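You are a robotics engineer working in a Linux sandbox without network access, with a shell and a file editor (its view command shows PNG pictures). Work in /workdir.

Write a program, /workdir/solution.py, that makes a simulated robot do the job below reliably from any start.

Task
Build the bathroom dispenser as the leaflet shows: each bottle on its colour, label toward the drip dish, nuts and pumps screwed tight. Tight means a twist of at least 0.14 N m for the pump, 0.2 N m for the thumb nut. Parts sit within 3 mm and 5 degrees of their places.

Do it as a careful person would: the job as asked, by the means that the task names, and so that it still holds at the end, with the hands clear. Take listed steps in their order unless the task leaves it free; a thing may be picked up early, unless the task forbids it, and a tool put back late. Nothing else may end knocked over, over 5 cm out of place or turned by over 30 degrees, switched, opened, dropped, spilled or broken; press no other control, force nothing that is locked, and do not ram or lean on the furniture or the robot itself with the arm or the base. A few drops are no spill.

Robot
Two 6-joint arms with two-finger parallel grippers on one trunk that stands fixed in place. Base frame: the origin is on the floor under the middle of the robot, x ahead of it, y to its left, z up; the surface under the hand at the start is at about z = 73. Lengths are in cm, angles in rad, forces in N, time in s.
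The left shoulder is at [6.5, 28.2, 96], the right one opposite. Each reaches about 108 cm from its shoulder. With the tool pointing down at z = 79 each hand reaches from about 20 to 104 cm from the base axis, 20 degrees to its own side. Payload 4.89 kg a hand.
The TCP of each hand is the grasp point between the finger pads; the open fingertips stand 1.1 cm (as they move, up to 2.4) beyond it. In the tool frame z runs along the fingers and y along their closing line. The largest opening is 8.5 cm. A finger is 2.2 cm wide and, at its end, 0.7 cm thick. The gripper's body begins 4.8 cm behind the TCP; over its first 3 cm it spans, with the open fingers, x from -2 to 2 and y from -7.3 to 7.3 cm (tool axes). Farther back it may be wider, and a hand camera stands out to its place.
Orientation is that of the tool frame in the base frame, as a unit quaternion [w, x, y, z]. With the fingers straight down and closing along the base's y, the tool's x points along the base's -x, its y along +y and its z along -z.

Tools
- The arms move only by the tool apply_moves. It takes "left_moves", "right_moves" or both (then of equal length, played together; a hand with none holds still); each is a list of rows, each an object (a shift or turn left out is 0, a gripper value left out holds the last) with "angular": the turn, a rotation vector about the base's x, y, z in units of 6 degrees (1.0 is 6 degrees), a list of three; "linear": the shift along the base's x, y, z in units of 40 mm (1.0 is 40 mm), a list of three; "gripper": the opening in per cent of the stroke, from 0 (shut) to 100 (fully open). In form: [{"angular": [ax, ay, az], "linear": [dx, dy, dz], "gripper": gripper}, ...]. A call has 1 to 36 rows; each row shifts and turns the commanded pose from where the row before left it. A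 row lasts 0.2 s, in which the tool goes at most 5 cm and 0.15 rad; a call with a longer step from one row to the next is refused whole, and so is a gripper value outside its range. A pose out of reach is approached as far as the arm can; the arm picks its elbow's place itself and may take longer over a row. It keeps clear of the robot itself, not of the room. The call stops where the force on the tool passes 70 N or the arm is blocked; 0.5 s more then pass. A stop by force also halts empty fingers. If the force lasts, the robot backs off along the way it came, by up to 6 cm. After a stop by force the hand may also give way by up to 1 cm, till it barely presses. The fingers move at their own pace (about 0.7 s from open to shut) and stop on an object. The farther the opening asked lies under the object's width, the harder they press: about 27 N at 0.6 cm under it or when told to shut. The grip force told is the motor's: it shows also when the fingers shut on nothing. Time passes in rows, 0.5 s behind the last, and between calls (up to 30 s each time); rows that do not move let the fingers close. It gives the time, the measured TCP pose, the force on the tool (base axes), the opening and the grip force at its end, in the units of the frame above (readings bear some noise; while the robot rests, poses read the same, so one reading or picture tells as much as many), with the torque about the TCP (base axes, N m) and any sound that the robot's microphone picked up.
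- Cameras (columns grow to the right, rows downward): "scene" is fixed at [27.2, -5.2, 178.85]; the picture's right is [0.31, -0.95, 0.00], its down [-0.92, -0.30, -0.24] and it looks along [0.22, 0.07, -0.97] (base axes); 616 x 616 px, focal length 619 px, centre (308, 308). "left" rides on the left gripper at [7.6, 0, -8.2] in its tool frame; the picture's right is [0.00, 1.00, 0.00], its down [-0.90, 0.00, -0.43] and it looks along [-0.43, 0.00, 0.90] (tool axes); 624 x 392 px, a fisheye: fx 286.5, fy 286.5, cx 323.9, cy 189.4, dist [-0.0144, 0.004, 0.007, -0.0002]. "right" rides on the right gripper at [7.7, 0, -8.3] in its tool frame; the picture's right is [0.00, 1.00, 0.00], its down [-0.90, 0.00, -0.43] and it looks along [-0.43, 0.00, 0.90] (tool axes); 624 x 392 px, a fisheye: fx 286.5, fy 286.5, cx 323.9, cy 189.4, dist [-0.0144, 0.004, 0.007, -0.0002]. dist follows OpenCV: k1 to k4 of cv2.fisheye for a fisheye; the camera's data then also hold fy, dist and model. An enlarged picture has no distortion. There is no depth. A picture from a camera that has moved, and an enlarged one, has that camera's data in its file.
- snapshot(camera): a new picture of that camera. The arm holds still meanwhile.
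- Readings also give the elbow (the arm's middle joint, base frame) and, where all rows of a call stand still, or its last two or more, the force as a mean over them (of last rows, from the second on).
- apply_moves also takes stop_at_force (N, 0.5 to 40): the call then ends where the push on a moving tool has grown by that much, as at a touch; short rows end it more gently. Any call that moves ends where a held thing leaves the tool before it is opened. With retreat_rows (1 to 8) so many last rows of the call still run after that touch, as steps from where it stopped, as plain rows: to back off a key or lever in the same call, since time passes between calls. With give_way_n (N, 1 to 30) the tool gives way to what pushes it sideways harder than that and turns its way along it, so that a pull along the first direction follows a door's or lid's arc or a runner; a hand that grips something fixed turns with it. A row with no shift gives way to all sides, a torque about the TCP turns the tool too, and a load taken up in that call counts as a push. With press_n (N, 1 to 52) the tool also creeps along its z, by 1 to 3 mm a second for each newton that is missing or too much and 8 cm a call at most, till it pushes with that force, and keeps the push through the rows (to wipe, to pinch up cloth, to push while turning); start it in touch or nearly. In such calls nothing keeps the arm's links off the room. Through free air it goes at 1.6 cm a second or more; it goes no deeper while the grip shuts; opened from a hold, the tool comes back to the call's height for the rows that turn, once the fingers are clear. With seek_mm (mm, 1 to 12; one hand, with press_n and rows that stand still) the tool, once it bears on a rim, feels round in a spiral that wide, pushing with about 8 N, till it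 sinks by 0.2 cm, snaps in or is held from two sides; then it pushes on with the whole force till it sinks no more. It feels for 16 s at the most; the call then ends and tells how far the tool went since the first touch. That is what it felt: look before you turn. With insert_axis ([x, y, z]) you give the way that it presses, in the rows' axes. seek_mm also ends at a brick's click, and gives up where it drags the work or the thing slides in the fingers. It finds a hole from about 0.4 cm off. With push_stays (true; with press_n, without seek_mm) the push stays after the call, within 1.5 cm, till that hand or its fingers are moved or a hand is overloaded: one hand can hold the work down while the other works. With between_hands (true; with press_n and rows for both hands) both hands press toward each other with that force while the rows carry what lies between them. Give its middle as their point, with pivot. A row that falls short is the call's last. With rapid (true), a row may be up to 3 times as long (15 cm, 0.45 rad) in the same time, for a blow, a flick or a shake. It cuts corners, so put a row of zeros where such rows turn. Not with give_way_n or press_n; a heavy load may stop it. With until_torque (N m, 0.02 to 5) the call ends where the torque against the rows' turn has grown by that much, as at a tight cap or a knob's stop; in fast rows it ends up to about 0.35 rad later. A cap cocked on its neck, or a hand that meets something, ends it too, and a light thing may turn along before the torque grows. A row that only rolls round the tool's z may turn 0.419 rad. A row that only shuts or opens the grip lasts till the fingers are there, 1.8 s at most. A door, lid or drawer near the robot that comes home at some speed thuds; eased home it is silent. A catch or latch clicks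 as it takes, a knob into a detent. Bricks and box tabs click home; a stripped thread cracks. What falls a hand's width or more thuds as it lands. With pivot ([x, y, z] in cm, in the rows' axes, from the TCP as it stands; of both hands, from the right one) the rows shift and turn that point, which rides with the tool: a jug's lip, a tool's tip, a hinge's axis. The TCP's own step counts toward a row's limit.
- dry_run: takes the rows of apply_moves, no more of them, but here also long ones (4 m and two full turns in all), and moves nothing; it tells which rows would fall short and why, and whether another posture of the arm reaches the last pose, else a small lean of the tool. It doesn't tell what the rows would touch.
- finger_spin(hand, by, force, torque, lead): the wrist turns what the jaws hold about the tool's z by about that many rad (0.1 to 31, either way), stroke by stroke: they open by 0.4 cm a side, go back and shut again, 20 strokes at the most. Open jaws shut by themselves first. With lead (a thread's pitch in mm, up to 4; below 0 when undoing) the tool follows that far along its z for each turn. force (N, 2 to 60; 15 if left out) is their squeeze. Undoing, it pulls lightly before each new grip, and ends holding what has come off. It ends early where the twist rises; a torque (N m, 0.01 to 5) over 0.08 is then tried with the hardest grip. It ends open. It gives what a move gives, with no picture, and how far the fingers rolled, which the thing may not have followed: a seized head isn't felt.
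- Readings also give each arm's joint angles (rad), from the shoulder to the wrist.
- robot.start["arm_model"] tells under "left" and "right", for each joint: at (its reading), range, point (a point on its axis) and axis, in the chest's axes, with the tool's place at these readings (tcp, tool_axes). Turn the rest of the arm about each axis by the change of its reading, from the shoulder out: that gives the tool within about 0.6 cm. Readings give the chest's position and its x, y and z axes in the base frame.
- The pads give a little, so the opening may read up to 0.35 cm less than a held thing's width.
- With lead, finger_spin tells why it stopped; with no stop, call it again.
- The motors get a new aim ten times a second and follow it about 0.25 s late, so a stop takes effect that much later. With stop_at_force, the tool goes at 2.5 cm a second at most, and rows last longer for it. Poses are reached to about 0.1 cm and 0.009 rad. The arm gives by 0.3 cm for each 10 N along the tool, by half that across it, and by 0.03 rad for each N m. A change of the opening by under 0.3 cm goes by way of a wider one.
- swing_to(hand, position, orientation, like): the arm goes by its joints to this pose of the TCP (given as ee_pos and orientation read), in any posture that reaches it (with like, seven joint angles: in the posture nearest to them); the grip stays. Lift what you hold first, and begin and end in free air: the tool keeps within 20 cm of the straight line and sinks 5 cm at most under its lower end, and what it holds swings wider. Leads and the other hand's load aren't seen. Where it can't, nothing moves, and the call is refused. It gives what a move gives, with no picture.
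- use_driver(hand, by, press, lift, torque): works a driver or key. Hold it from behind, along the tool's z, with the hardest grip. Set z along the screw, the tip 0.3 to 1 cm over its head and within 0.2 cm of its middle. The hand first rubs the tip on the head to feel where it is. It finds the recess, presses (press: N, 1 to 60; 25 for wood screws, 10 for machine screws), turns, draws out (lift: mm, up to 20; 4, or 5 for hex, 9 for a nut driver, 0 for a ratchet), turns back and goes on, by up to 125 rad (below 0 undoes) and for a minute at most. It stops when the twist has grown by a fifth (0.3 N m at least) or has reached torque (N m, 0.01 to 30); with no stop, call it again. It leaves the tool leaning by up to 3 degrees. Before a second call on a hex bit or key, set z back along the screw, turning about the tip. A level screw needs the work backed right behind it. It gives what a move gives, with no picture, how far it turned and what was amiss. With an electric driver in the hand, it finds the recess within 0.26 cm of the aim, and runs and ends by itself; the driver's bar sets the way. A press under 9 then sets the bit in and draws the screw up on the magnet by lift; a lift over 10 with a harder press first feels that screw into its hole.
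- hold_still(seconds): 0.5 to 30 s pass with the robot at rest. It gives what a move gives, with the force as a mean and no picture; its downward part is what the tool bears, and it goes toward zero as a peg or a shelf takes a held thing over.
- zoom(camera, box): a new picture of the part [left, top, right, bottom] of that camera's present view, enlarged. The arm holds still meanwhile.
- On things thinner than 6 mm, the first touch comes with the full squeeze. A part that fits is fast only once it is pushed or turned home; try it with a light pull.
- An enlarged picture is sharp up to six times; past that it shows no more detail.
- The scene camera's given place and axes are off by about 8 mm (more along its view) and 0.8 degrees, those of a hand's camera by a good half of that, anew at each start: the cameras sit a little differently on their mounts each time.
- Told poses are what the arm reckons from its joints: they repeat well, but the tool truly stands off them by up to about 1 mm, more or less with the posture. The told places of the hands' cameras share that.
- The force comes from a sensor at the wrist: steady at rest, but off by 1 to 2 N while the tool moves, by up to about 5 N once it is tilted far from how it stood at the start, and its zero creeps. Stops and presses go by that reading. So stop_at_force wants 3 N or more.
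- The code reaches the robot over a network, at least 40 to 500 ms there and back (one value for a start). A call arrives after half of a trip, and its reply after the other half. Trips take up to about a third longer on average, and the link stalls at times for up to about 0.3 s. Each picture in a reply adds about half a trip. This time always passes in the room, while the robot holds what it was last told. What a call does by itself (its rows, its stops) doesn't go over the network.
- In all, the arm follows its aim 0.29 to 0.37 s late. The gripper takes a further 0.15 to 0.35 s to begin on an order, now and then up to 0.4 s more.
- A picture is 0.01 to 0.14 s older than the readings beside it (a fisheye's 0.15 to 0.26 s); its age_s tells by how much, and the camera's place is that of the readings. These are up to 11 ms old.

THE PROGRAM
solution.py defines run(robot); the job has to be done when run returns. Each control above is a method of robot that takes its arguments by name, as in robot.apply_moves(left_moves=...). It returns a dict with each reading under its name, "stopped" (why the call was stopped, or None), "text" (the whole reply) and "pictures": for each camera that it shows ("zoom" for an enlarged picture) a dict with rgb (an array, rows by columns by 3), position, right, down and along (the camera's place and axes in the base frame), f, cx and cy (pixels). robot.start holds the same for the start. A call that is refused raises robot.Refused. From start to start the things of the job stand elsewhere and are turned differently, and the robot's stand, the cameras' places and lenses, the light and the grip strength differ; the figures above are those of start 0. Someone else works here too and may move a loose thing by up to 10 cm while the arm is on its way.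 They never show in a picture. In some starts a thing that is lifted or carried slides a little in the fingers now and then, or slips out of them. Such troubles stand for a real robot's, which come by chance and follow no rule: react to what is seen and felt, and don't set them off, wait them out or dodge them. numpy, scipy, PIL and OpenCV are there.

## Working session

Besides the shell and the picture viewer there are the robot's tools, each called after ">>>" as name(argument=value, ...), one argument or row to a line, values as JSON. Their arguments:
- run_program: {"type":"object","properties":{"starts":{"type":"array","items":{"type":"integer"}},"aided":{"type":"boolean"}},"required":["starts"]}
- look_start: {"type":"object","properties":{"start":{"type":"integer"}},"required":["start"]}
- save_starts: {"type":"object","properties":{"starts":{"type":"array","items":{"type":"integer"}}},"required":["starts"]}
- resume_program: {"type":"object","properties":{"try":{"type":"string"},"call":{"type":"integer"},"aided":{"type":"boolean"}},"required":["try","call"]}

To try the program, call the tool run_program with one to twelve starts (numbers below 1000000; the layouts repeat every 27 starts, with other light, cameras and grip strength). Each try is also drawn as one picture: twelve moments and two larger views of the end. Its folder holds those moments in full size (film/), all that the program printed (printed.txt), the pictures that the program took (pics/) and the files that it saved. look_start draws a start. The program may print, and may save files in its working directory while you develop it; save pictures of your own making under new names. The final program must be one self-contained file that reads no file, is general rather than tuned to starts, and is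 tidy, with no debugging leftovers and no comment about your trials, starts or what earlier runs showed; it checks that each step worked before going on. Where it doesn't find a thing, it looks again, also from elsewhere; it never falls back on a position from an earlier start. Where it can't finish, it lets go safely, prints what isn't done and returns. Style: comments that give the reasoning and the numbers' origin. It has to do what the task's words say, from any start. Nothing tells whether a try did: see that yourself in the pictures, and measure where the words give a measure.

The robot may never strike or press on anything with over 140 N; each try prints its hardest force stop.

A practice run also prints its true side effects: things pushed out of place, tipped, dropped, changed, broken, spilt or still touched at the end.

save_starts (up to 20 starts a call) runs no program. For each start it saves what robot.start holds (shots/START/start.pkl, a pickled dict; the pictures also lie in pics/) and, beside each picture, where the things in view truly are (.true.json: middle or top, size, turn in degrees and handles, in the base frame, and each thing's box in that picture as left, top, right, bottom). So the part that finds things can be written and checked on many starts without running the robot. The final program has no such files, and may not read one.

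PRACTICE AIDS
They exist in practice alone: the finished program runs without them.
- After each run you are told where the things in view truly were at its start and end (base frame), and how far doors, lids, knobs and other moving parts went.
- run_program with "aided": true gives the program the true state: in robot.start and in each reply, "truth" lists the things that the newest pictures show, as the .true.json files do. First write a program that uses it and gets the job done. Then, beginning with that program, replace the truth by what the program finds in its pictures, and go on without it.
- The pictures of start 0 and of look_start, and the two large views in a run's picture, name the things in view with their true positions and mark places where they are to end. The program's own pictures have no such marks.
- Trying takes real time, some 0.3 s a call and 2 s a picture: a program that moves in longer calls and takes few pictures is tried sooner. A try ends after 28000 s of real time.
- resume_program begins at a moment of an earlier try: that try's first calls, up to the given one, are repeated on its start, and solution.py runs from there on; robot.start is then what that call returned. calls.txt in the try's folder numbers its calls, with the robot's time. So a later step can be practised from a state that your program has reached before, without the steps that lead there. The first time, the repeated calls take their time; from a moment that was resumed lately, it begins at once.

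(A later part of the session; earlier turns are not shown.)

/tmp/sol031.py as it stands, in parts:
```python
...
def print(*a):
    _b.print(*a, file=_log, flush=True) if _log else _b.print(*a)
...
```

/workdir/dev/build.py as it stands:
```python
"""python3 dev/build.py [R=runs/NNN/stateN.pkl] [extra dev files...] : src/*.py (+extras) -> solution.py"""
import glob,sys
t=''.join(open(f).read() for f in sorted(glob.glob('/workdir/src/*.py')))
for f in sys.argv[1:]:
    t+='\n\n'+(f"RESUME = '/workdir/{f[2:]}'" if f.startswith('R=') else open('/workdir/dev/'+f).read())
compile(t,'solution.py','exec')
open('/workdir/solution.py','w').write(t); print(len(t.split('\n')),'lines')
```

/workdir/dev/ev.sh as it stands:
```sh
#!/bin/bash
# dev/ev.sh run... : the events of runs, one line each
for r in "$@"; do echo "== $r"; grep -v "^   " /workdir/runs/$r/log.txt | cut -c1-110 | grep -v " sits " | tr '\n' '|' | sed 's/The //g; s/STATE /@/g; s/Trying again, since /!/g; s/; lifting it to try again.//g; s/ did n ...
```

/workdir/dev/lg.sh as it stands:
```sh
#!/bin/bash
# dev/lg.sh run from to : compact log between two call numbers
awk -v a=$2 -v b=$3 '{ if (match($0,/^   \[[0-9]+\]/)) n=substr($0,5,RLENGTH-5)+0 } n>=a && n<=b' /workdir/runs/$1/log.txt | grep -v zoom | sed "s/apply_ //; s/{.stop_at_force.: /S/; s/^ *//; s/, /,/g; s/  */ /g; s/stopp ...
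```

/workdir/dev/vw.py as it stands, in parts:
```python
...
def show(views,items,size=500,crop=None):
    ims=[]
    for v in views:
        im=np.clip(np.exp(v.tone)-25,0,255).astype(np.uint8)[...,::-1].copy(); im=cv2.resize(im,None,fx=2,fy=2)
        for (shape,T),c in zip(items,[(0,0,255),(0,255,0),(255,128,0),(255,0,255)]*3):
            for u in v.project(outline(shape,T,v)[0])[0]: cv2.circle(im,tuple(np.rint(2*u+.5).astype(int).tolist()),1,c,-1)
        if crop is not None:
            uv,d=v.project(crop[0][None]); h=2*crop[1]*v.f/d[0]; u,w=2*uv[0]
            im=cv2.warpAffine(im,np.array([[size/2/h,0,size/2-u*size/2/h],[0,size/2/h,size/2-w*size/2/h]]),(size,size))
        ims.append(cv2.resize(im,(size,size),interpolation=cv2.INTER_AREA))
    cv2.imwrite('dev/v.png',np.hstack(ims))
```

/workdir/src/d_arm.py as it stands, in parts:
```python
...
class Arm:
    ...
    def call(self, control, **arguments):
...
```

```bash
cd /workdir && dev/lg.sh 031_start126 86 127 150 | grep -v "^fit \(NUT\|PUMP\|SLEEVE\|BAR\)" | awk 'NR<=75' ; echo; dev/lg.sh 031_start115 55 71 170
```

```text
[86] 190s l n1 p[72.88,35.6,84.74] F[0.9,0.7,-2.7] Tz-0.02 op4.61/35.3 
[87] 197s l n25 p[73.68,1.01,87.86] F[-0.1,0.8,-2.6] Tz0.0 op4.61/35.7 
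fit None v1 s0.85 [-0.02 -0. 0.04] yaw -0.0 tilt 0.0 d [-0.02 -0. 0.04] 0.0
fit None v1 s0.80 [-0.04 0.05 0.04] yaw -0.0 tilt 0.0 d [-0.04 0.05 0.04] 0.0
fit None v2 s0.72 [73.71 1.13 87.9 ] yaw 90.7 tilt 179.3 d [0.11 0.08 0.08] 1.0
[90] 200s l n3 p[73.71,0.94,87.8] F[0.6,0.2,-2.7] Tz0.0 op4.61/35.9 
[91] 203s l n13 S7.0} p[73.64,0.94,84.84] F[0.6,0.7,-2.1] Tz0.0 op4.61/36.0 STOP13
[92] 205s l n1 p[73.64,0.94,84.84] F[0.7,0.6,-0.1] Tz0.0 op5.51/0.1 
[93] 207s l n7 p[73.63,1.06,91.82] F[0.4,0.2,-0.2] Tz0.0 op5.51/0.0 
fit None v1 s0.82 [-0.02 -0.01 -0.03] yaw -0.0 tilt 0.0 d [-0.02 -0.01 -0.03] 0.0
fit None v1 s0.82 [-0.07 -0.03 0.13] yaw -0.0 tilt 0.0 d [-0.07 -0.03 0.13] 0.0
fit BOTTLE v2 s0.81 [73.68 0.91 74.92] yaw -0.4 tilt 0.3 d [ 0.01 -0.11 -0.04] 0.5
The bottle sits 1.1 mm and 90.4 degrees off its place.
[96] 211s l n12 p[62.73,31.36,110.49] F[1.8,-0.1,0.6] Tz-0.18 op8.53/0.0 
[97] 215s r n12 p[71.34,3.87,100.51] F[1.1,1.0,0.0] Tz-0.06 op8.53/0.1 
[99] 218s r n8 p[61.55,3.53,96.53] F[1.8,1.4,0.7] Tz-0.15 op8.53/0.1 
[101] 221s r n12 p[66.65,10.55,96.87] F[1.3,1.1,0.3] Tz-0.08 op8.53/0.1 
fit BOTTLE v3 s0.75 [73.69 0.97 74.9 ] yaw -91.0 tilt 0.0 d [ 0. 0.06 -0.02] 0.6
fit BOTTLE v3 s0.47 [73.74 0.98 87.55] yaw -91.4 tilt 179.4 d [ 0.09 0.01 -0.02] 1.3
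fit BOTTLE v3 s0.49 [73.77 0.93 87.39] yaw -92.7 tilt 179.8 d [ 0.12 -0.03 -0.18] 2.3
fit BOTTLE v3 s0.50 [73.96 0.77 87.49] yaw -92.8 tilt 177.7 d [ 0.31 -0.2 -0.08] 3.5
fit BOTTLE v3 s0.47 [73.74 0.98 87.55] yaw 88.6 tilt 179.4 d [ 0.09 0.01 -0.02] 1.3
fit BOTTLE v3 s0.49 [73.77 0.93 87.39] yaw 87.3 tilt 179.8 d [ 0.12 -0.03 -0.18] 2.3
fit BOTTLE v3 s0.50 [73.96 0.77 87.49] yaw 87.2 tilt 177.7 d [ 0.31 -0.2 -0.08] 3.5
The bottle sits 0.4 mm and 91.0 degrees off its place.
Trying again,since the bottle does not sit right.
[103] 225s r n7 p[73.62,1.0,94.91] F[0.0,0.7,-0.4] Tz0.04 op4.18/0.2 
fit BOTTLE v1 s0.79 [73.72 1. 74.89] yaw -90.7 tilt 0.0 d [ 0.04 0.03 -0.02] 0.3
[105] 230s r n16 S7.0} p[73.67,1.05,87.83] F[0.8,0.8,0.0] Tz0.02 op4.18/0.0 
[106] 232s r n1 p[73.67,1.04,87.85] F[0.9,0.2,0.4] Tz0.01 op2.3/35.9 
[107] 233s r n4 S25} p[73.66,1.04,89.36] F[0.6,0.6,-2.6] Tz0.0 op2.3/35.6 
[108] 235s r n7 p[73.67,1.01,98.86] F[0.7,0.6,-3.4] Tz0.0 op2.3/36.3 
[109] 246s r n36 p[78.5,4.74,98.83] F[0.4,1.0,-3.0] Tz0.02 op2.3/35.9 
[110] 251s r n23 p[73.77,1.06,90.94] F[0.6,0.3,-2.4] Tz0.01 op2.3/35.7 
fit None v1 s0.74 [-0.01 0.07 -0.01] yaw -0.0 tilt 0.0 d [-0.01 0.07 -0.01] 0.0
fit None v1 s0.78 [0.07 0.01 0.02] yaw -0.0 tilt 0.0 d [0.07 0.01 0.02] 0.0
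fit None v2 s0.62 [73.83 0.95 91. ] yaw -104.8 tilt 179.0 d [-0.02 -0.06 0.02] 0.7
fit None v2 s0.78 [73.81 0.96 90.37] yaw -104.9 tilt 179.4 d [-0.04 -0.05 -0.62] 0.4
[113] 254s r n3 p[73.62,1.19,91.52] F[0.4,0.5,-2.5] Tz0.01 op2.3/36.1 
[114] 257s r n13 S7.0} p[73.68,1.11,89.08] F[0.4,-0.2,-2.7] Tz0.01 op2.3/35.5 STOP11
[115] 274s r n2 {'press_n': 15.0,'seek_mm': 3.5,'insert_axis': [0,0,-1]} p[73.79,1.17,89.0] F[-2.3,0.0,5.6] Tz0.04 op2.3/35.6 the right tool went sinc
The bottle did not go home (0.5 cm short); lifting it to try again.
[116] 276s r n3 p[73.87,1.22,91.07] F[0.3,0.7,-2.9] Tz0.0 op2.3/35.9 
[117] 277s r n3 p[73.7,1.04,91.51] F[0.6,0.0,-3.1] Tz-0.02 op2.3/35.5 
fit None v1 s0.74 [-0.02 0.06 -0.01] yaw 0.0 tilt 0.0 d [-0.02 0.06 -0.01] 0.0
fit None v1 s0.78 [0.07 0.01 0.02] yaw -0.0 tilt 0.0 d [0.07 0.01 0.02] 0.0
fit None v2 s0.69 [73.82 0.95 91.35] yaw -105.3 tilt 178.7 d [ 0.04 -0.05 -0.2 ] 0.7
fit None v2 s0.78 [73.79 0.99 91.07] yaw -105.5 tilt 179.4 d [ 0.01 -0.01 -0.48] 0.1
[120] 280s r n3 p[73.57,1.16,92.08] F[0.6,0.6,-2.6] Tz-0.01 op2.3/36.3 
[121] 283s r n13 S7.0} p[73.62,1.15,88.99] F[-0.3,0.5,-1.5] Tz0.02 op2.3/35.9 STOP13
[122] 285s r n1 p[73.63,1.16,89.0] F[-0.1,0.4,0.0] Tz0.02 op3.28/0.2 
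[123] 287s r n7 p[73.72,1.13,95.96] F[0.3,0.6,-0.3] Tz0.01 op3.28/0.2 
fit None v1 s0.80 [-0.01 0.06 -0.05] yaw -0.0 tilt 0.0 d [-0.01 0.06 -0.05] 0.0
fit None v1 s0.79 [0.07 0.03 0.05] yaw -0.0 tilt 0.0 d [0.07 0.03 0.05] 0.0
fit BOTTLE v2 s0.77 [73.62 0.98 74.94] yaw 0.3 tilt 0.2 d [-0.05 -0.03 -0.03] 0.3
[126] 291s r n10 p[58.3,4.18,94.92] F[1.9,1.8,1.0] Tz-0.2 op8.53/0.1 
fit BOTTLE v1 s0.83 [73.7 1.01 74.92] yaw 0.5 tilt 0.2 d [ 0.08 0.03 -0.02] 0.2
The bottle sits 0.6 mm and 0.3 degrees off its place.
STATE bottle 127

[55] 130s l n33 p[62.52,11.14,81.0] F[0.0,0.2,-0.5] Tz0.02 op3.6/35.6 
fit None v1 s0.75 [ 0.07 -0.02 0. ] yaw 0.0 tilt 0.0 d [ 0.07 -0.02 0. ] 0.0
fit None v1 s0.85 [-0.09 0.1 0.17] yaw -0.0 tilt 0.0 d [-0.09 0.1 0.17] 0.0
fit None v2 s0.76 [62.47 11.1 81.16] yaw 90.1 tilt 179.1 d [ 0.06 -0.01 0.14] 0.7
[58] 131s l n3 p[62.5,11.22,80.82] F[-0.6,0.0,0.2] Tz0.01 op3.6/35.3 
[59] 134s l n13 S7.0} p[62.5,11.21,78.33] F[-0.4,0.5,1.3] Tz-0.01 op3.6/35.4 STOP12
[60] 144s l n2 {'press_n': 15.0,'seek_mm': 3.5,'insert_axis': [0,0,-1]} p[62.55,12.04,78.34] F[-13.7,7.3,11.4] Tz-0.04 op3.6/35.9 the left tool went since the first touch
The dish did not go home (0.5 cm short); lifting it to try again.
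[61] 145s l n3 p[62.95,11.87,80.48] F[-0.5,0.4,-0.9] Tz-0.01 op3.6/35.2 
[62] 147s l n3 p[62.49,11.19,80.83] F[-0.3,0.8,-0.6] Tz0.01 op3.6/35.6 
fit None v1 s0.79 [ 0.03 0.01 -0.01] yaw 0.0 tilt 0.0 d [ 0.03 0.01 -0.01] 0.0
fit None v1 s0.85 [-0.11 0.1 0.16] yaw 0.0 tilt 0.0 d [-0.11 0.1 0.16] 0.0
fit None v2 s0.75 [62.39 11.15 80.88] yaw 90.4 tilt 178.0 d [ 0.01 -0.01 0.03] 1.5
[65] 148s l n3 p[62.49,11.23,80.81] F[-0.4,0.6,0.2] Tz-0.01 op3.6/35.7 
[66] 151s l n13 S7.0} p[62.43,11.17,78.3] F[-0.2,0.3,1.3] Tz0.01 op3.6/35.2 STOP11
[67] 161s l n2 {'press_n': 15.0,'seek_mm': 3.5,'insert_axis': [0,0,-1]} p[62.43,10.87,77.96] F[-0.3,0.8,1.0] Tz0.09 op3.6/35.6 stopped in row 2 (left hand): it sank and b
[68] 163s l n1 p[62.44,10.87,77.97] F[-0.1,0.9,0.5] Tz0.0 op4.52/0.1 
[69] 165s l n7 p[62.47,11.15,84.98] F[-1.0,0.2,0.2] Tz0.0 op4.52/0.0 
fit None v1 s0.81 [ 0.03 -0.03 -0.05] yaw 0.0 tilt 0.0 d [ 0.03 -0.03 -0.05] 0.0
fit None v1 s0.84 [-0.14 0.04 0.24] yaw 0.0 tilt 0.0 d [-0.14 0.04 0.24] 0.0
fit DISH v2 s0.79 [62.43 11.06 74.91] yaw -0.2 tilt 0.3 d [ 0.01 -0.08 0.05] 0.3
The dish sits 0.9 mm and 0.3 degrees off its place.
STATE dish 71
```

```bash
cd /workdir && python3 dev/build.py R=runs/031_start131/state167.pkl wrap.py && awk 'length>120{print FILENAME": "FNR}' src/*.py
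```

```text
2813 lines
```

>>> resume_program(
  try="031_start131",
  call=175,
  aided=true,
)

```text
start 131: the program ran to its end; ended at 1388 s after 314 calls; force stops 0; side effects: none; picture: runs/032_start131/film.png
truly, at the start (base frame, cm): shampoo bottle middle [70.9, 29.9, 79.4], turned 48.0 degrees; conditioner bottle middle [56.8, 30.0, 79.4], turned -28.0 degrees; shower gel bottle middle [61.2, 39.1, 79.4], turned -159.0 degrees; teak sleeve middle [69.9, -9.5, 79.0], turned 88.0 degrees; teak sleeve middle [77.0, -9.5, 79.0], turned 90.0 degrees; drip dish middle [78.6, 11.5, 73.9], turned -89.0 degrees; lock bar middle [52.0, 11.0, 74.6], turned -90.0 degrees; thumb nut middle [77.8, -14.5, 74.0], turned 146.0 degrees; thumb nut middle [77.8, -3.6, 74.0], turned 17.0 degrees; pump middle [47.7, -19.8, 75.1], turned 90.0 degrees; pump middle [56.7, -2.0, 74.5], turned -159.0 degrees; pump middle [45.9, -5.5, 73.8], turned -33.0 degrees; block battery middle [68.5, -36.5, 73.9], turned -90.0 degrees; fuse middle [77.5, -36.5, 74.1], turned -90.0 degrees; teak surround middle [73.5, -48.8, 74.3], turned 0.0 degrees; dispenser base middle [66.0, 11.0, 80.2], turned -90.0 degrees
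truly, at the end (base frame, cm): shampoo bottle middle [68.3, 16.8, 81.4], turned -94.0 degrees; conditioner bottle middle [68.0, 10.8, 81.4], turned -94.0 degrees; shower gel bottle middle [67.8, 4.8, 81.4], turned -94.0 degrees; teak sleeve middle [68.5, 22.4, 80.2], turned 69.0 degrees; teak sleeve middle [67.5, -0.8, 80.2], turned 116.0 degrees; drip dish middle [62.0, 11.1, 75.9], turned -92.0 degrees; lock bar middle [68.0, 10.9, 85.9], turned -93.0 degrees; thumb nut middle [67.5, -0.8, 87.3], turned 81.0 degrees; thumb nut middle [68.5, 22.4, 87.3], turned 27.0 degrees; pump middle [66.9, 4.8, 84.2], turned -92.0 degrees; pump middle [67.1, 10.7, 84.2], turned -88.0 degrees; pump middle [67.4, 16.8, 84.2], turned -92.0 degrees; flask handle middle [63.5, 58.8, 78.8], turned -90.0 degrees; steel lid middle [53.0, 59.5, 75.3], turned -90.0 degrees; block battery middle [68.5, -36.5, 73.9], turned -90.0 degrees
real 1575 cpu 171 mem 832 The dispenser is built.
```

```bash
cd /workdir && dev/ev.sh 032_start131; grep " sits " runs/032_start131/log.txt; grep -n "^Trying\|moved" runs/032_start131/log.txt | head
```

```text
== 032_start131
!things have moved.|base has moved; going on from where it stands now.|nut 0.35.|@nut 233|nut 0.29.|@nut 266|pump 0.21 after 536.|@pump 341|pump 0.21 after 535.|@pump 411|pump 0.21 after 537.|@pump 480|dispenser is built.|
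The pump sits 0.8 mm and 0.1 degrees off its place.
The pump sits 0.7 mm and 0.3 degrees off its place.
The pump sits 0.5 mm and 0.3 degrees off its place.
5:Trying again, since things have moved.
143:The base has moved; going on from where it stands now.
```

```bash
cd /workdir && python3 dev/build.py && cp solution.py /tmp/final1.py && rm -rf /tmp/src033 && cp -r src /tmp/src033 && grep -c "truth\|open(\|pickle" solution.py; grep -il "crack" runs/03*/log.txt; free -m; ps aux --sort=-rss | head -4 | cut -c1-150
```

```text
2695 lines
0
               total        used        free      shared  buff/cache   available
Mem:            3984         354        3235          13         634        3630
Swap:              0           0           0
USER       PID %CPU %MEM    VSZ   RSS TTY      STAT START   TIME COMMAND
root         1  0.3  0.3  67304 14612 ?        S<Ll Dec23   3:37 /process_api --firecracker-init --addr 0.0.0.0:2024 --max-ws-buffer-size 32768 --bloc
agent    11675  0.0  0.1   7112  4212 ?        R    03:34   0:00 ps aux --sort=-rss
```

>>> run_program(
  starts=[1001,1002,1003,1004,1005],
)

```text
start 1001: the program ran to its end; ended at 1523 s after 479 calls; force stops 0; side effects: none; picture: runs/033_start1001/film.png
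truly, at the start (base frame, cm): shampoo bottle middle [52.7, 25.6, 79.4], turned 115.0 degrees; conditioner bottle middle [43.5, 22.1, 79.4], turned -82.0 degrees; shower gel bottle middle [43.0, 14.4, 79.4], turned -124.0 degrees; teak sleeve middle [60.0, -24.5, 79.0], turned 90.0 degrees; teak sleeve middle [67.0, -24.5, 79.0], turned 91.0 degrees; drip dish middle [68.1, 16.7, 73.9], turned 104.0 degrees; lock bar middle [42.6, -4.2, 74.6], turned -90.0 degrees; thumb nut middle [39.6, -33.0, 74.0], turned 163.0 degrees; thumb nut middle [35.9, -14.7, 74.0], turned -157.0 degrees; pump middle [54.6, -23.9, 74.7], turned -61.0 degrees; pump middle [85.4, -41.5, 75.1], turned -147.0 degrees; pump middle [69.6, -13.3, 74.3], turned 22.0 degrees; dispenser base middle [56.0, -4.0, 80.2], turned -90.0 degrees; flask handle middle [53.5, 43.8, 78.8], turned -90.0 degrees; leaflet middle [84.2, -4.2, 86.3], turned -91.0 degrees; block battery middle [58.5, -51.5, 73.9], turned -90.0 degrees
truly, at the end (base frame, cm): shampoo bottle middle [58.6, 2.0, 81.4], turned -92.0 degrees; conditioner bottle middle [58.6, -4.0, 81.4], turned -91.0 degrees; shower gel bottle middle [58.6, -10.0, 81.4], turned -91.0 degrees; teak sleeve middle [58.6, -15.6, 80.2], turned 136.0 degrees; teak sleeve middle [58.6, 7.6, 80.2], turned 134.0 degrees; drip dish middle [52.5, -4.0, 75.9], turned 90.0 degrees; lock bar middle [58.5, -4.0, 85.9], turned -90.0 degrees; thumb nut middle [58.6, -15.6, 87.3], turned 163.0 degrees; thumb nut middle [58.6, 7.6, 87.3], turned -157.0 degrees; pump middle [57.7, -10.0, 84.2], turned -90.0 degrees; pump middle [57.7, 2.0, 84.2], turned -88.0 degrees; pump middle [57.7, -4.0, 84.2], turned -91.0 degrees; flask handle middle [53.5, 43.8, 78.8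], turned -90.0 degrees; steel lid middle [43.0, 44.5, 75.3], turned -90.0 degrees; block battery middle [58.5, -51.5, 73.9], turned -90.0 degrees; fuse middle [67.5, -51.5, 74.1], turned -90.0 degrees
The dish sits 0.6 mm and 0.3 degrees off its place.
The bottle sits 0.6 mm and 0.4 degrees off its place.
The bottle sits 0.8 mm and 89.4 degrees off its place.
The bottle sits 1.0 mm and 90.1 degrees off its place.
Trying again, since the bottle does not sit right.
The bottle sits 0.3 mm and 0.3 degrees off its place.
The bottle sits 0.2 mm and 0.2 degrees off its place.
The sleeve sits 0.2 mm and 0.3 degrees off its place.
The sleeve sits 0.3 mm and 0.3 degrees off its place.
The bar sits 0.5 mm and 0.6 degrees off its place.
The nut holds 0.32 N m.
The nut holds 0.29 N m.
The pump sits 0.6 mm and 0.4 degrees off its place.
The pump holds 0.21 N m after 536 degrees.
The pump sits 0.7 mm and 0.2 degrees off its place.
The pump holds 0.21 N m after 537 degrees.
The pump sits 0.5 mm and 0.1 degrees off its place.
The pump holds 0.21 N m after 537 degrees.
The dispenser is built.

start 1002: the program ran to its end; ended at 1260 s after 435 calls; force stops 0; side effects: none; picture: runs/033_start1002/film.png
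truly, at the start (base frame, cm): shampoo bottle middle [75.3, 19.5, 79.4], turned -142.0 degrees; conditioner bottle middle [52.2, 28.0, 79.4], turned 59.0 degrees; shower gel bottle middle [49.8, 42.3, 79.4], turned 7.0 degrees; teak sleeve middle [65.0, -14.5, 79.0], turned 90.0 degrees; teak sleeve middle [72.0, -14.5, 79.0], turned 90.0 degrees; drip dish middle [81.7, 33.0, 73.9], turned 123.0 degrees; lock bar middle [47.0, 6.0, 74.6], turned -90.0 degrees; thumb nut middle [82.5, -27.0, 74.0], turned -40.0 degrees; thumb nut middle [50.4, -15.9, 74.0], turned -93.0 degrees; pump middle [45.2, -21.0, 74.4], turned -28.0 degrees; pump middle [60.4, -15.5, 75.1], turned -57.0 degrees; pump middle [45.2, -15.7, 75.1], turned -160.0 degrees; fuse middle [72.5, -41.5, 74.1], turned -90.0 degrees; block battery middle [63.5, -41.5, 73.9], turned -90.0 degrees; dispenser base middle [61.0, 6.0, 80.2], turned -90.0 degrees; teak surround middle [68.5, -53.8, 74.3], turned 0.0 degrees
truly, at the end (base frame, cm): shampoo bottle middle [63.6, 12.0, 81.4], turned -92.0 degrees; conditioner bottle middle [63.6, 6.0, 81.4], turned -92.0 degrees; shower gel bottle middle [63.6, 0.0, 81.4], turned -92.0 degrees; teak sleeve middle [63.6, 17.6, 80.2], turned 120.0 degrees; teak sleeve middle [63.5, -5.6, 80.2], turned 120.0 degrees; drip dish middle [57.5, 5.9, 75.9], turned 90.0 degrees; lock bar middle [63.6, 6.1, 85.9], turned -90.0 degrees; thumb nut middle [63.6, 17.6, 87.3], turned -117.0 degrees; thumb nut middle [63.6, -5.6, 87.3], turned 6.0 degrees; pump middle [62.7, 0.0, 84.2], turned -87.0 degrees; pump middle [62.7, 6.0, 84.2], turned -90.0 degrees; pump middle [62.7, 12.0, 84.2], turned -90.0 degrees; flask handle middle [58.5, 53.8, 78.8], turned -90.0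 degrees; steel lid middle [48.0, 54.5, 75.3], turned -90.0 degrees; block battery middle [63.5, -41.5, 73.9], turned -90.0 degrees; fuse middle [72.5, -41.5, 74.1], turned -90.0 degrees
The dish sits 1.0 mm and 0.4 degrees off its place.
The bottle sits 1.0 mm and 0.2 degrees off its place.
The bottle sits 0.5 mm and 0.2 degrees off its place.
The bottle sits 0.3 mm and 0.0 degrees off its place.
The sleeve sits 0.7 mm and 0.2 degrees off its place.
The sleeve sits 0.7 mm and 0.2 degrees off its place.
The bar sits 0.6 mm and 0.5 degrees off its place.
The nut holds 0.27 N m.
The nut holds 0.28 N m.
The pump sits 0.4 mm and 0.2 degrees off its place.
The pump holds 0.22 N m after 537 degrees.
The pump sits 0.5 mm and 0.2 degrees off its place.
The pump holds 0.23 N m after 536 degrees.
Trying again, since the left arm has no clear way.
The pump sits 0.8 mm and 0.1 degrees off its place.
The pump holds 0.21 N m after 535 degrees.
The dispenser is built.

start 1003: the program ran to its end; ended at 1359 s after 454 calls; force stops 0; side effects: none; picture: runs/033_start1003/film.png
truly, at the start (base frame, cm): shampoo bottle middle [55.0, 25.2, 79.4], turned -149.0 degrees; conditioner bottle middle [41.6, 18.4, 79.4], turned 98.0 degrees; shower gel bottle middle [53.0, 37.2, 79.4], turned -96.0 degrees; teak sleeve middle [60.0, -19.5, 79.0], turned 90.0 degrees; teak sleeve middle [67.0, -19.5, 79.0], turned 90.0 degrees; drip dish middle [73.7, 34.5, 73.9], turned -162.0 degrees; lock bar middle [42.6, 1.1, 74.6], turned -91.0 degrees; thumb nut middle [50.7, -24.2, 74.0], turned -80.0 degrees; thumb nut middle [66.5, 13.8, 74.0], turned -14.0 degrees; pump middle [39.1, -26.3, 75.1], turned -84.0 degrees; pump middle [70.4, -6.2, 75.1], turned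 -130.0 degrees; pump middle [80.7, -31.6, 75.1], turned -33.0 degrees; block battery middle [58.5, -46.5, 73.9], turned -90.0 degrees; fuse middle [67.5, -46.5, 74.1], turned -90.0 degrees; dispenser base middle [56.0, 1.0, 80.2], turned -90.0 degrees; flask handle middle [53.5, 48.8, 78.8], turned -90.0 degrees
truly, at the end (base frame, cm): shampoo bottle middle [58.6, 7.0, 81.4], turned -91.0 degrees; conditioner bottle middle [58.6, 1.0, 81.4], turned -91.0 degrees; shower gel bottle middle [58.6, -5.0, 81.4], turned -91.0 degrees; teak sleeve middle [58.6, 12.7, 80.2], turned 117.0 degrees; teak sleeve middle [58.6, -10.5, 80.2], turned 120.0 degrees; drip dish middle [52.5, 1.1, 75.9], turned 90.0 degrees; lock bar middle [58.6, 1.1, 85.9], turned -90.0 degrees; thumb nut middle [58.6, 12.6, 87.3], turned 22.0 degrees; thumb nut middle [58.6, -10.6, 87.3], turned 54.0 degrees; pump middle [57.7, 7.1, 84.2], turned -93.0 degrees; pump middle [57.7, 1.0, 84.2], turned -86.0 degrees; pump middle [57.7, -5.0, 84.2], turned -90.0 degrees; flask handle middle [53.5, 48.8, 78.8], turned -90.0 degrees; steel lid middle [43.0, 49.5, 75.3], turned -90.0 degrees; block battery middle [58.5, -46.5, 73.9], turned -90.0 degrees; fuse middle [67.5, -46.5, 74.1], turned -90.0 degrees
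The dish sits 0.3 mm and 0.2 degrees off its place.
The bottle sits 0.6 mm and 90.1 degrees off its place.
The bottle sits 2.6 mm and 88.5 degrees off its place.
Trying again, since the bottle does not sit right.
The bottle sits 0.1 mm and 0.3 degrees off its place.
The bottle sits 0.7 mm and 0.6 degrees off its place.
The bottle sits 0.6 mm and 0.3 degrees off its place.
The sleeve sits 0.2 mm and 0.3 degrees off its place.
The sleeve sits 0.8 mm and 0.3 degrees off its place.
The bar sits 1.1 mm and 0.4 degrees off its place.
The nut holds 0.39 N m.
The nut holds 0.36 N m.
The pump sits 0.7 mm and 0.1 degrees off its place.
The pump holds 0.21 N m after 536 degrees.
The pump sits 0.5 mm and 0.3 degrees off its place.
The pump holds 0.21 N m after 535 degrees.
The pump sits 1.0 mm and 0.2 degrees off its place.
The pump holds 0.21 N m after 534 degrees.
The dispenser is built.

start 1004: the program ran to its end; ended at 1301 s after 469 calls; force stops 0; side effects: none; picture: runs/033_start1004/film.png
truly, at the start (base frame, cm): shampoo bottle middle [76.3, 32.3, 79.4], turned -154.0 degrees; conditioner bottle middle [74.7, -8.6, 79.4], turned -108.0 degrees; shower gel bottle middle [60.4, 25.1, 79.4], turned -19.0 degrees; teak sleeve middle [65.0, -24.5, 79.0], turned 90.0 degrees; teak sleeve middle [72.0, -24.5, 79.0], turned 90.0 degrees; drip dish middle [72.9, 10.7, 73.9], turned -83.0 degrees; lock bar middle [47.0, -4.0, 74.6], turned -90.0 degrees; thumb nut middle [83.2, -27.1, 74.0], turned -65.0 degrees; thumb nut middle [56.1, -25.0, 74.0], turned -108.0 degrees; pump middle [44.1, -22.9, 75.6], turned -10.0 degrees; pump middle [50.4, -36.5, 80.2], turned -111.0 degrees; pump middle [80.6, -37.7, 76.3], turned -50.0 degrees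; flask handle middle [58.5, 43.8, 78.8], turned -90.0 degrees; block battery middle [63.5, -51.5, 73.9], turned -90.0 degrees; fuse middle [72.5, -51.5, 74.1], turned -90.0 degrees; dispenser base middle [61.0, -4.0, 80.2], turned -90.0 degrees
truly, at the end (base frame, cm): shampoo bottle middle [63.6, 2.0, 81.4], turned -91.0 degrees; conditioner bottle middle [63.6, -4.0, 81.4], turned -91.0 degrees; shower gel bottle middle [63.6, -10.0, 81.4], turned -91.0 degrees; teak sleeve middle [63.6, -15.6, 80.2], turned 137.0 degrees; teak sleeve middle [63.6, 7.6, 80.2], turned 136.0 degrees; drip dish middle [57.5, -4.0, 75.9], turned -90.0 degrees; lock bar middle [63.6, -4.0, 85.9], turned -90.0 degrees; thumb nut middle [63.6, 7.6, 87.3], turned -64.0 degrees; thumb nut middle [63.6, -15.6, 87.3], turned -74.0 degrees; pump middle [62.7, -3.9, 84.2], turned -94.0 degrees; pump middle [62.7, 2.0, 84.2], turned -88.0 degrees; pump middle [62.7, -10.1, 84.2], turned -85.0 degrees; flask handle middle [58.5, 43.8, 78.8], turned -90.0 degrees; steel lid middle [48.0, 44.5, 75.3], turned -90.0 degrees; block battery middle [63.5, -51.5, 73.9], turned -90.0 degrees; fuse middle [72.5, -51.5, 74.1], turned -90.0 degrees
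The dish sits 0.2 mm and 0.2 degrees off its place.
The bottle sits 0.6 mm and 0.3 degrees off its place.
The bottle sits 0.6 mm and 0.2 degrees off its place.
The bottle sits 0.3 mm and 0.4 degrees off its place.
The sleeve sits 0.3 mm and 0.3 degrees off its place.
The sleeve sits 0.5 mm and 0.2 degrees off its place.
The bar sits 0.9 mm and 0.7 degrees off its place.
Trying again, since the nut has left the fingers.
The nut holds 0.27 N m.
The nut holds 0.28 N m.
The pump sits 0.8 mm and 0.0 degrees off its place.
The pump holds 0.22 N m after 535 degrees.
The pump sits 0.4 mm and 0.4 degrees off its place.
The pump holds 0.23 N m after 539 degrees.
The pump sits 0.1 mm and 0.2 degrees off its place.
The pump holds 0.21 N m after 535 degrees.
The dispenser is built.

start 1005: the program ran to its end; ended at 1599 s after 515 calls; force stops 0; side effects: none; picture: runs/033_start1005/film.png
truly, at the start (base frame, cm): shampoo bottle middle [70.9, 30.3, 79.4], turned -172.0 degrees; conditioner bottle middle [74.4, 20.7, 79.4], turned -72.0 degrees; shower gel bottle middle [56.7, 14.7, 79.4], turned 23.0 degrees; teak sleeve middle [70.0, -29.5, 79.0], turned 90.0 degrees; teak sleeve middle [77.0, -29.5, 79.0], turned 90.0 degrees; drip dish middle [71.6, 11.7, 73.9], turned -161.0 degrees; lock bar middle [52.0, -9.0, 74.6], turned -90.0 degrees; thumb nut middle [47.3, -31.1, 74.0], turned 5.0 degrees; thumb nut middle [64.9, -32.1, 74.0], turned 33.0 degrees; pump middle [53.8, -27.9, 75.1], turned 44.0 degrees; pump middle [80.5, -14.1, 75.1], turned -106.0 degrees; pump middle [83.2, -40.0, 75.1], turned 151.0 degrees; dispenser base middle [66.0, -9.0, 80.2], turned -90.0 degrees; flask handle middle [63.5, 38.8, 78.8], turned -90.0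 degrees; block battery middle [68.5, -56.5, 73.9], turned -90.0 degrees; steel lid middle [53.0, 39.5, 75.3], turned -90.0 degrees
truly, at the end (base frame, cm): shampoo bottle middle [68.5, -2.9, 81.4], turned -92.0 degrees; conditioner bottle middle [68.5, -8.9, 81.4], turned -91.0 degrees; shower gel bottle middle [68.5, -14.9, 81.4], turned -91.0 degrees; teak sleeve middle [68.6, -20.5, 80.2], turned 137.0 degrees; teak sleeve middle [68.5, 2.6, 80.2], turned 136.0 degrees; drip dish middle [62.4, -8.9, 75.9], turned 90.0 degrees; lock bar middle [68.5, -8.8, 85.9], turned -90.0 degrees; thumb nut middle [68.5, 2.7, 87.3], turned 14.0 degrees; thumb nut middle [68.5, -20.5, 87.3], turned -63.0 degrees; pump middle [67.7, -9.0, 84.2], turned -88.0 degrees; pump middle [67.7, -15.0, 84.2], turned -86.0 degrees; pump middle [67.7, -2.9, 84.2], turned -91.0 degrees; flask handle middle [63.5, 38.8, 78.8], turned -90.0 degrees; steel lid middle [53.0, 39.5, 75.3], turned -90.0 degrees; block battery middle [68.5, -56.5, 73.9], turned -90.0 degrees; fuse middle [77.5, -56.5, 74.1], turned -90.0 degrees
The dish sits 0.2 mm and 0.3 degrees off its place.
The bottle sits 0.8 mm and 0.7 degrees off its place.
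The bottle sits 0.8 mm and 1.1 degrees off its place.
Trying again, since the left arm was stopped in row 8 (left hand): the held thing left the tool.
The bottle sits 0.4 mm and 0.6 degrees off its place.
The sleeve sits 0.1 mm and 0.2 degrees off its place.
The sleeve sits 0.2 mm and 0.2 degrees off its place.
The bar sits 1.2 mm and 0.6 degrees off its place.
The nut holds 0.27 N m.
The nut holds 0.29 N m.
The pump sits 0.7 mm and 0.3 degrees off its place.
The pump holds 0.22 N m after 536 degrees.
The pump sits 0.3 mm and 0.2 degrees off its place.
The pump holds 0.22 N m after 536 degrees.
The pump sits 0.3 mm and 0.2 degrees off its place.
The pump holds 0.21 N m after 534 degrees.
The dispenser is built.
```

```bash
cd /workdir; ls runs/033_start1003/pics | sed -n '1,4p;50,70p' | tr '\n' ' '; sed -n '60,125p' runs/033_start1003/calls.txt | cut -c1-90 | tr '\n' '|'; cat runs/033_start1003/pics/$(ls runs/033_start1003/pics | grep json | sed -n 10p)
```

```text
000_left.json 000_left.png 000_right.json 000_right.png 062_zoom.png 070_zoom.json 070_zoom.png 071_zoom.json 071_zoom.png 077_zoom.json 077_zoom.png 078_zoom.json 078_zoom.png 080_zoom.json 080_zoom.png 083_zoom.json 083_zoom.png 085_zoom.json 085_zoom.png 093_zoom.json 093_zoom.png 094_zoom.json 094_zoom.png 100_zoom.json 100_zoom.png 60 138.8 s apply_moves|61 141.0 s apply_moves|62 141.1 s zoom|63 141.3 s zoom|64 145.1 s apply_moves|65 145.2 s zoom|66 148.8 s apply_moves|67 148.9 s zoom|68 152.7 s apply_moves|69 152.8 s zoom|70 157.0 s apply_moves|71 159.0 s apply_moves|72 160.6 s apply_moves|73 161.6 s apply_moves|74 170.6 s apply_moves|75 170.7 s zoom|76 170.9 s zoom|77 172.8 s apply_moves|78 176.4 s apply_moves|79 177.8 s apply_moves|80 179.9 s apply_moves|81 180.1 s zoom|82 180.3 s zoom|83 187.6 s apply_moves|84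 190.5 s apply_moves|85 190.7 s zoom|86 193.5 s apply_moves|87 193.6 s zoom|88 196.3 s apply_moves|89 196.4 s zoom|90 200.9 s apply_moves|91 201.0 s zoom|92 203.7 s apply_moves|93 203.8 s zoom|94 207.7 s apply_moves|95 207.8 s zoom|96 212.1 s apply_moves|97 214.2 s apply_moves|98 215.8 s apply_moves|99 216.9 s apply_moves|100 221.0 s apply_moves|101 221.2 s zoom|102 221.4 s zoom|103 223.7 s apply_moves|104 227.2 s apply_moves|105 228.6 s apply_moves|106 230.7 s apply_moves|107 230.9 s zoom|108 231.1 s zoom|109 234.4 s apply_moves|110 234.5 s zoom|111 239.6 s apply_moves|112 246.2 s apply_moves|113 246.3 s zoom|114 250.4 s apply_moves|115 252.5 s apply_moves|116 254.1 s apply_moves|117 255.1 s apply_moves|118 262.9 s apply_moves|119 263.0 s zoom|120 263.2 s zoom|121 265.2 s apply_moves|122 271.3 s apply_moves|123 289.5 s apply_moves|124 291.5 s apply_moves|125 293.7 s apply_moves|{"position": [45.95, 15.22, 114.85], "right": [-0.0026, 1.0, -0.0001], "down": [0.994, 0.0026, 0.1094], "along": [0.1094, 0.0001, -0.994], "f": 433.1, "cx": 311.6, "cy": 312.8, "age_s": 0.206}
```

View /workdir/runs/033_start1003/film.png

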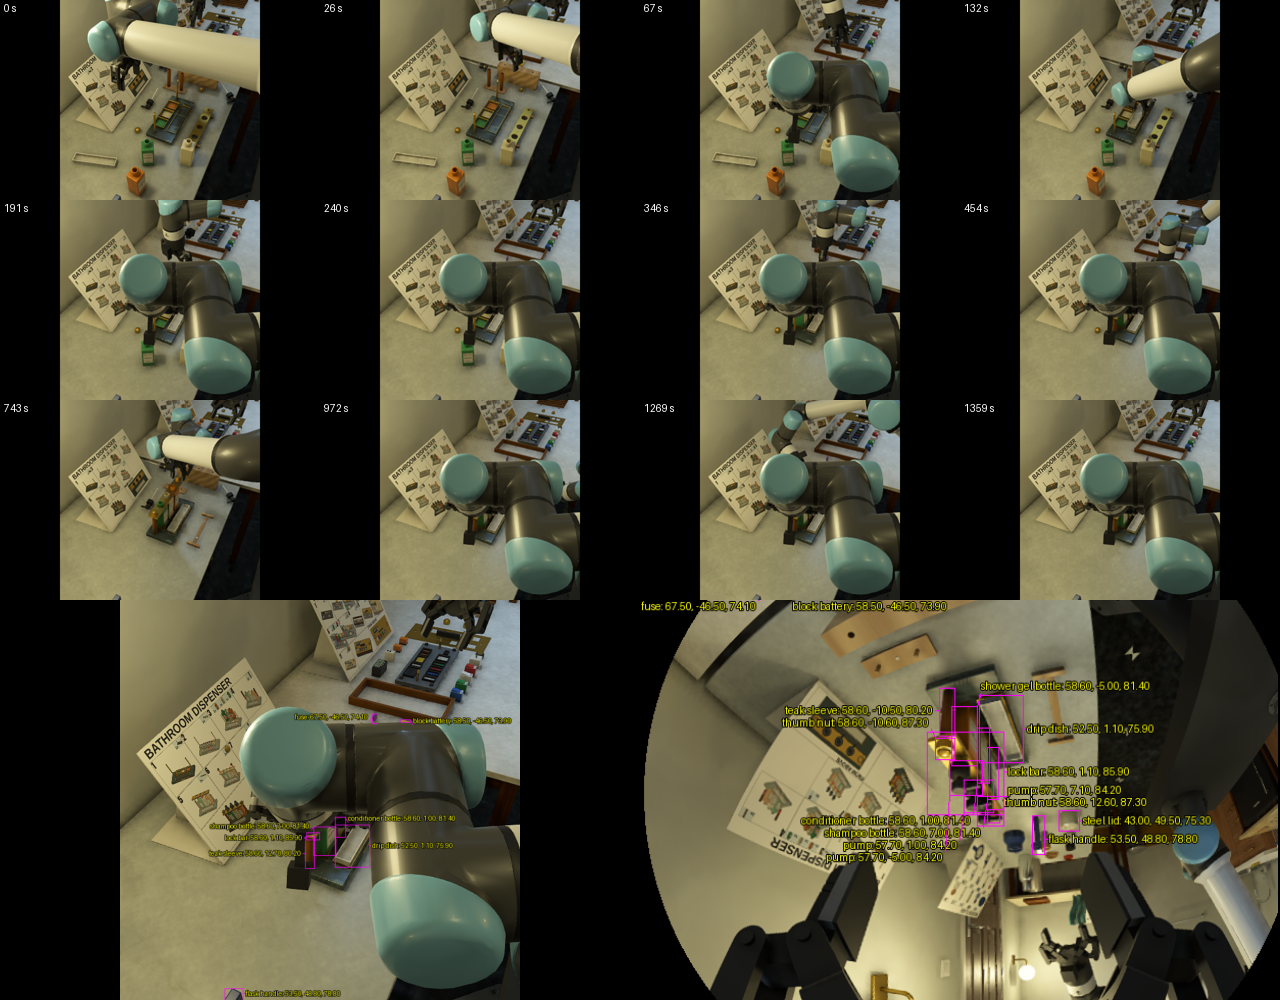

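```bash
cd /workdir && cat > dev/zp.py <<'EOF'
"""python3 dev/zp.py run call... : the zoom pictures of an unrecorded run -> dev/v.png"""
import sys,glob,cv2,numpy as np
d=sys.argv[1]; calls=[int(l.split()[0]) for l in open(d+'/calls.txt') if l.strip().endswith('zoom')]
fs=sorted(glob.glob(d+'/pics/*_zoom.png')); print(len(calls),len(fs)); m=dict(zip(calls,fs))
ims=[]
for c in sys.argv[2:]:
    im=cv2.resize(cv2.imread(m[int(c)]),(400,400),interpolation=cv2.INTER_AREA); cv2.putText(im,c,(5,20),0,.7,(0,0,255),2); ims.append(im)
while len(ims)%4: ims.append(0*ims[0])
cv2.imwrite('dev/v.png',np.vstack([np.hstack(ims[i:i+4]) for i in range(0,len(ims),4)]))
EOF
python3 dev/zp.py runs/033_start1003 65 67 69 82 85 87 89 91 93 95 108 110
```

```text
110 110
```

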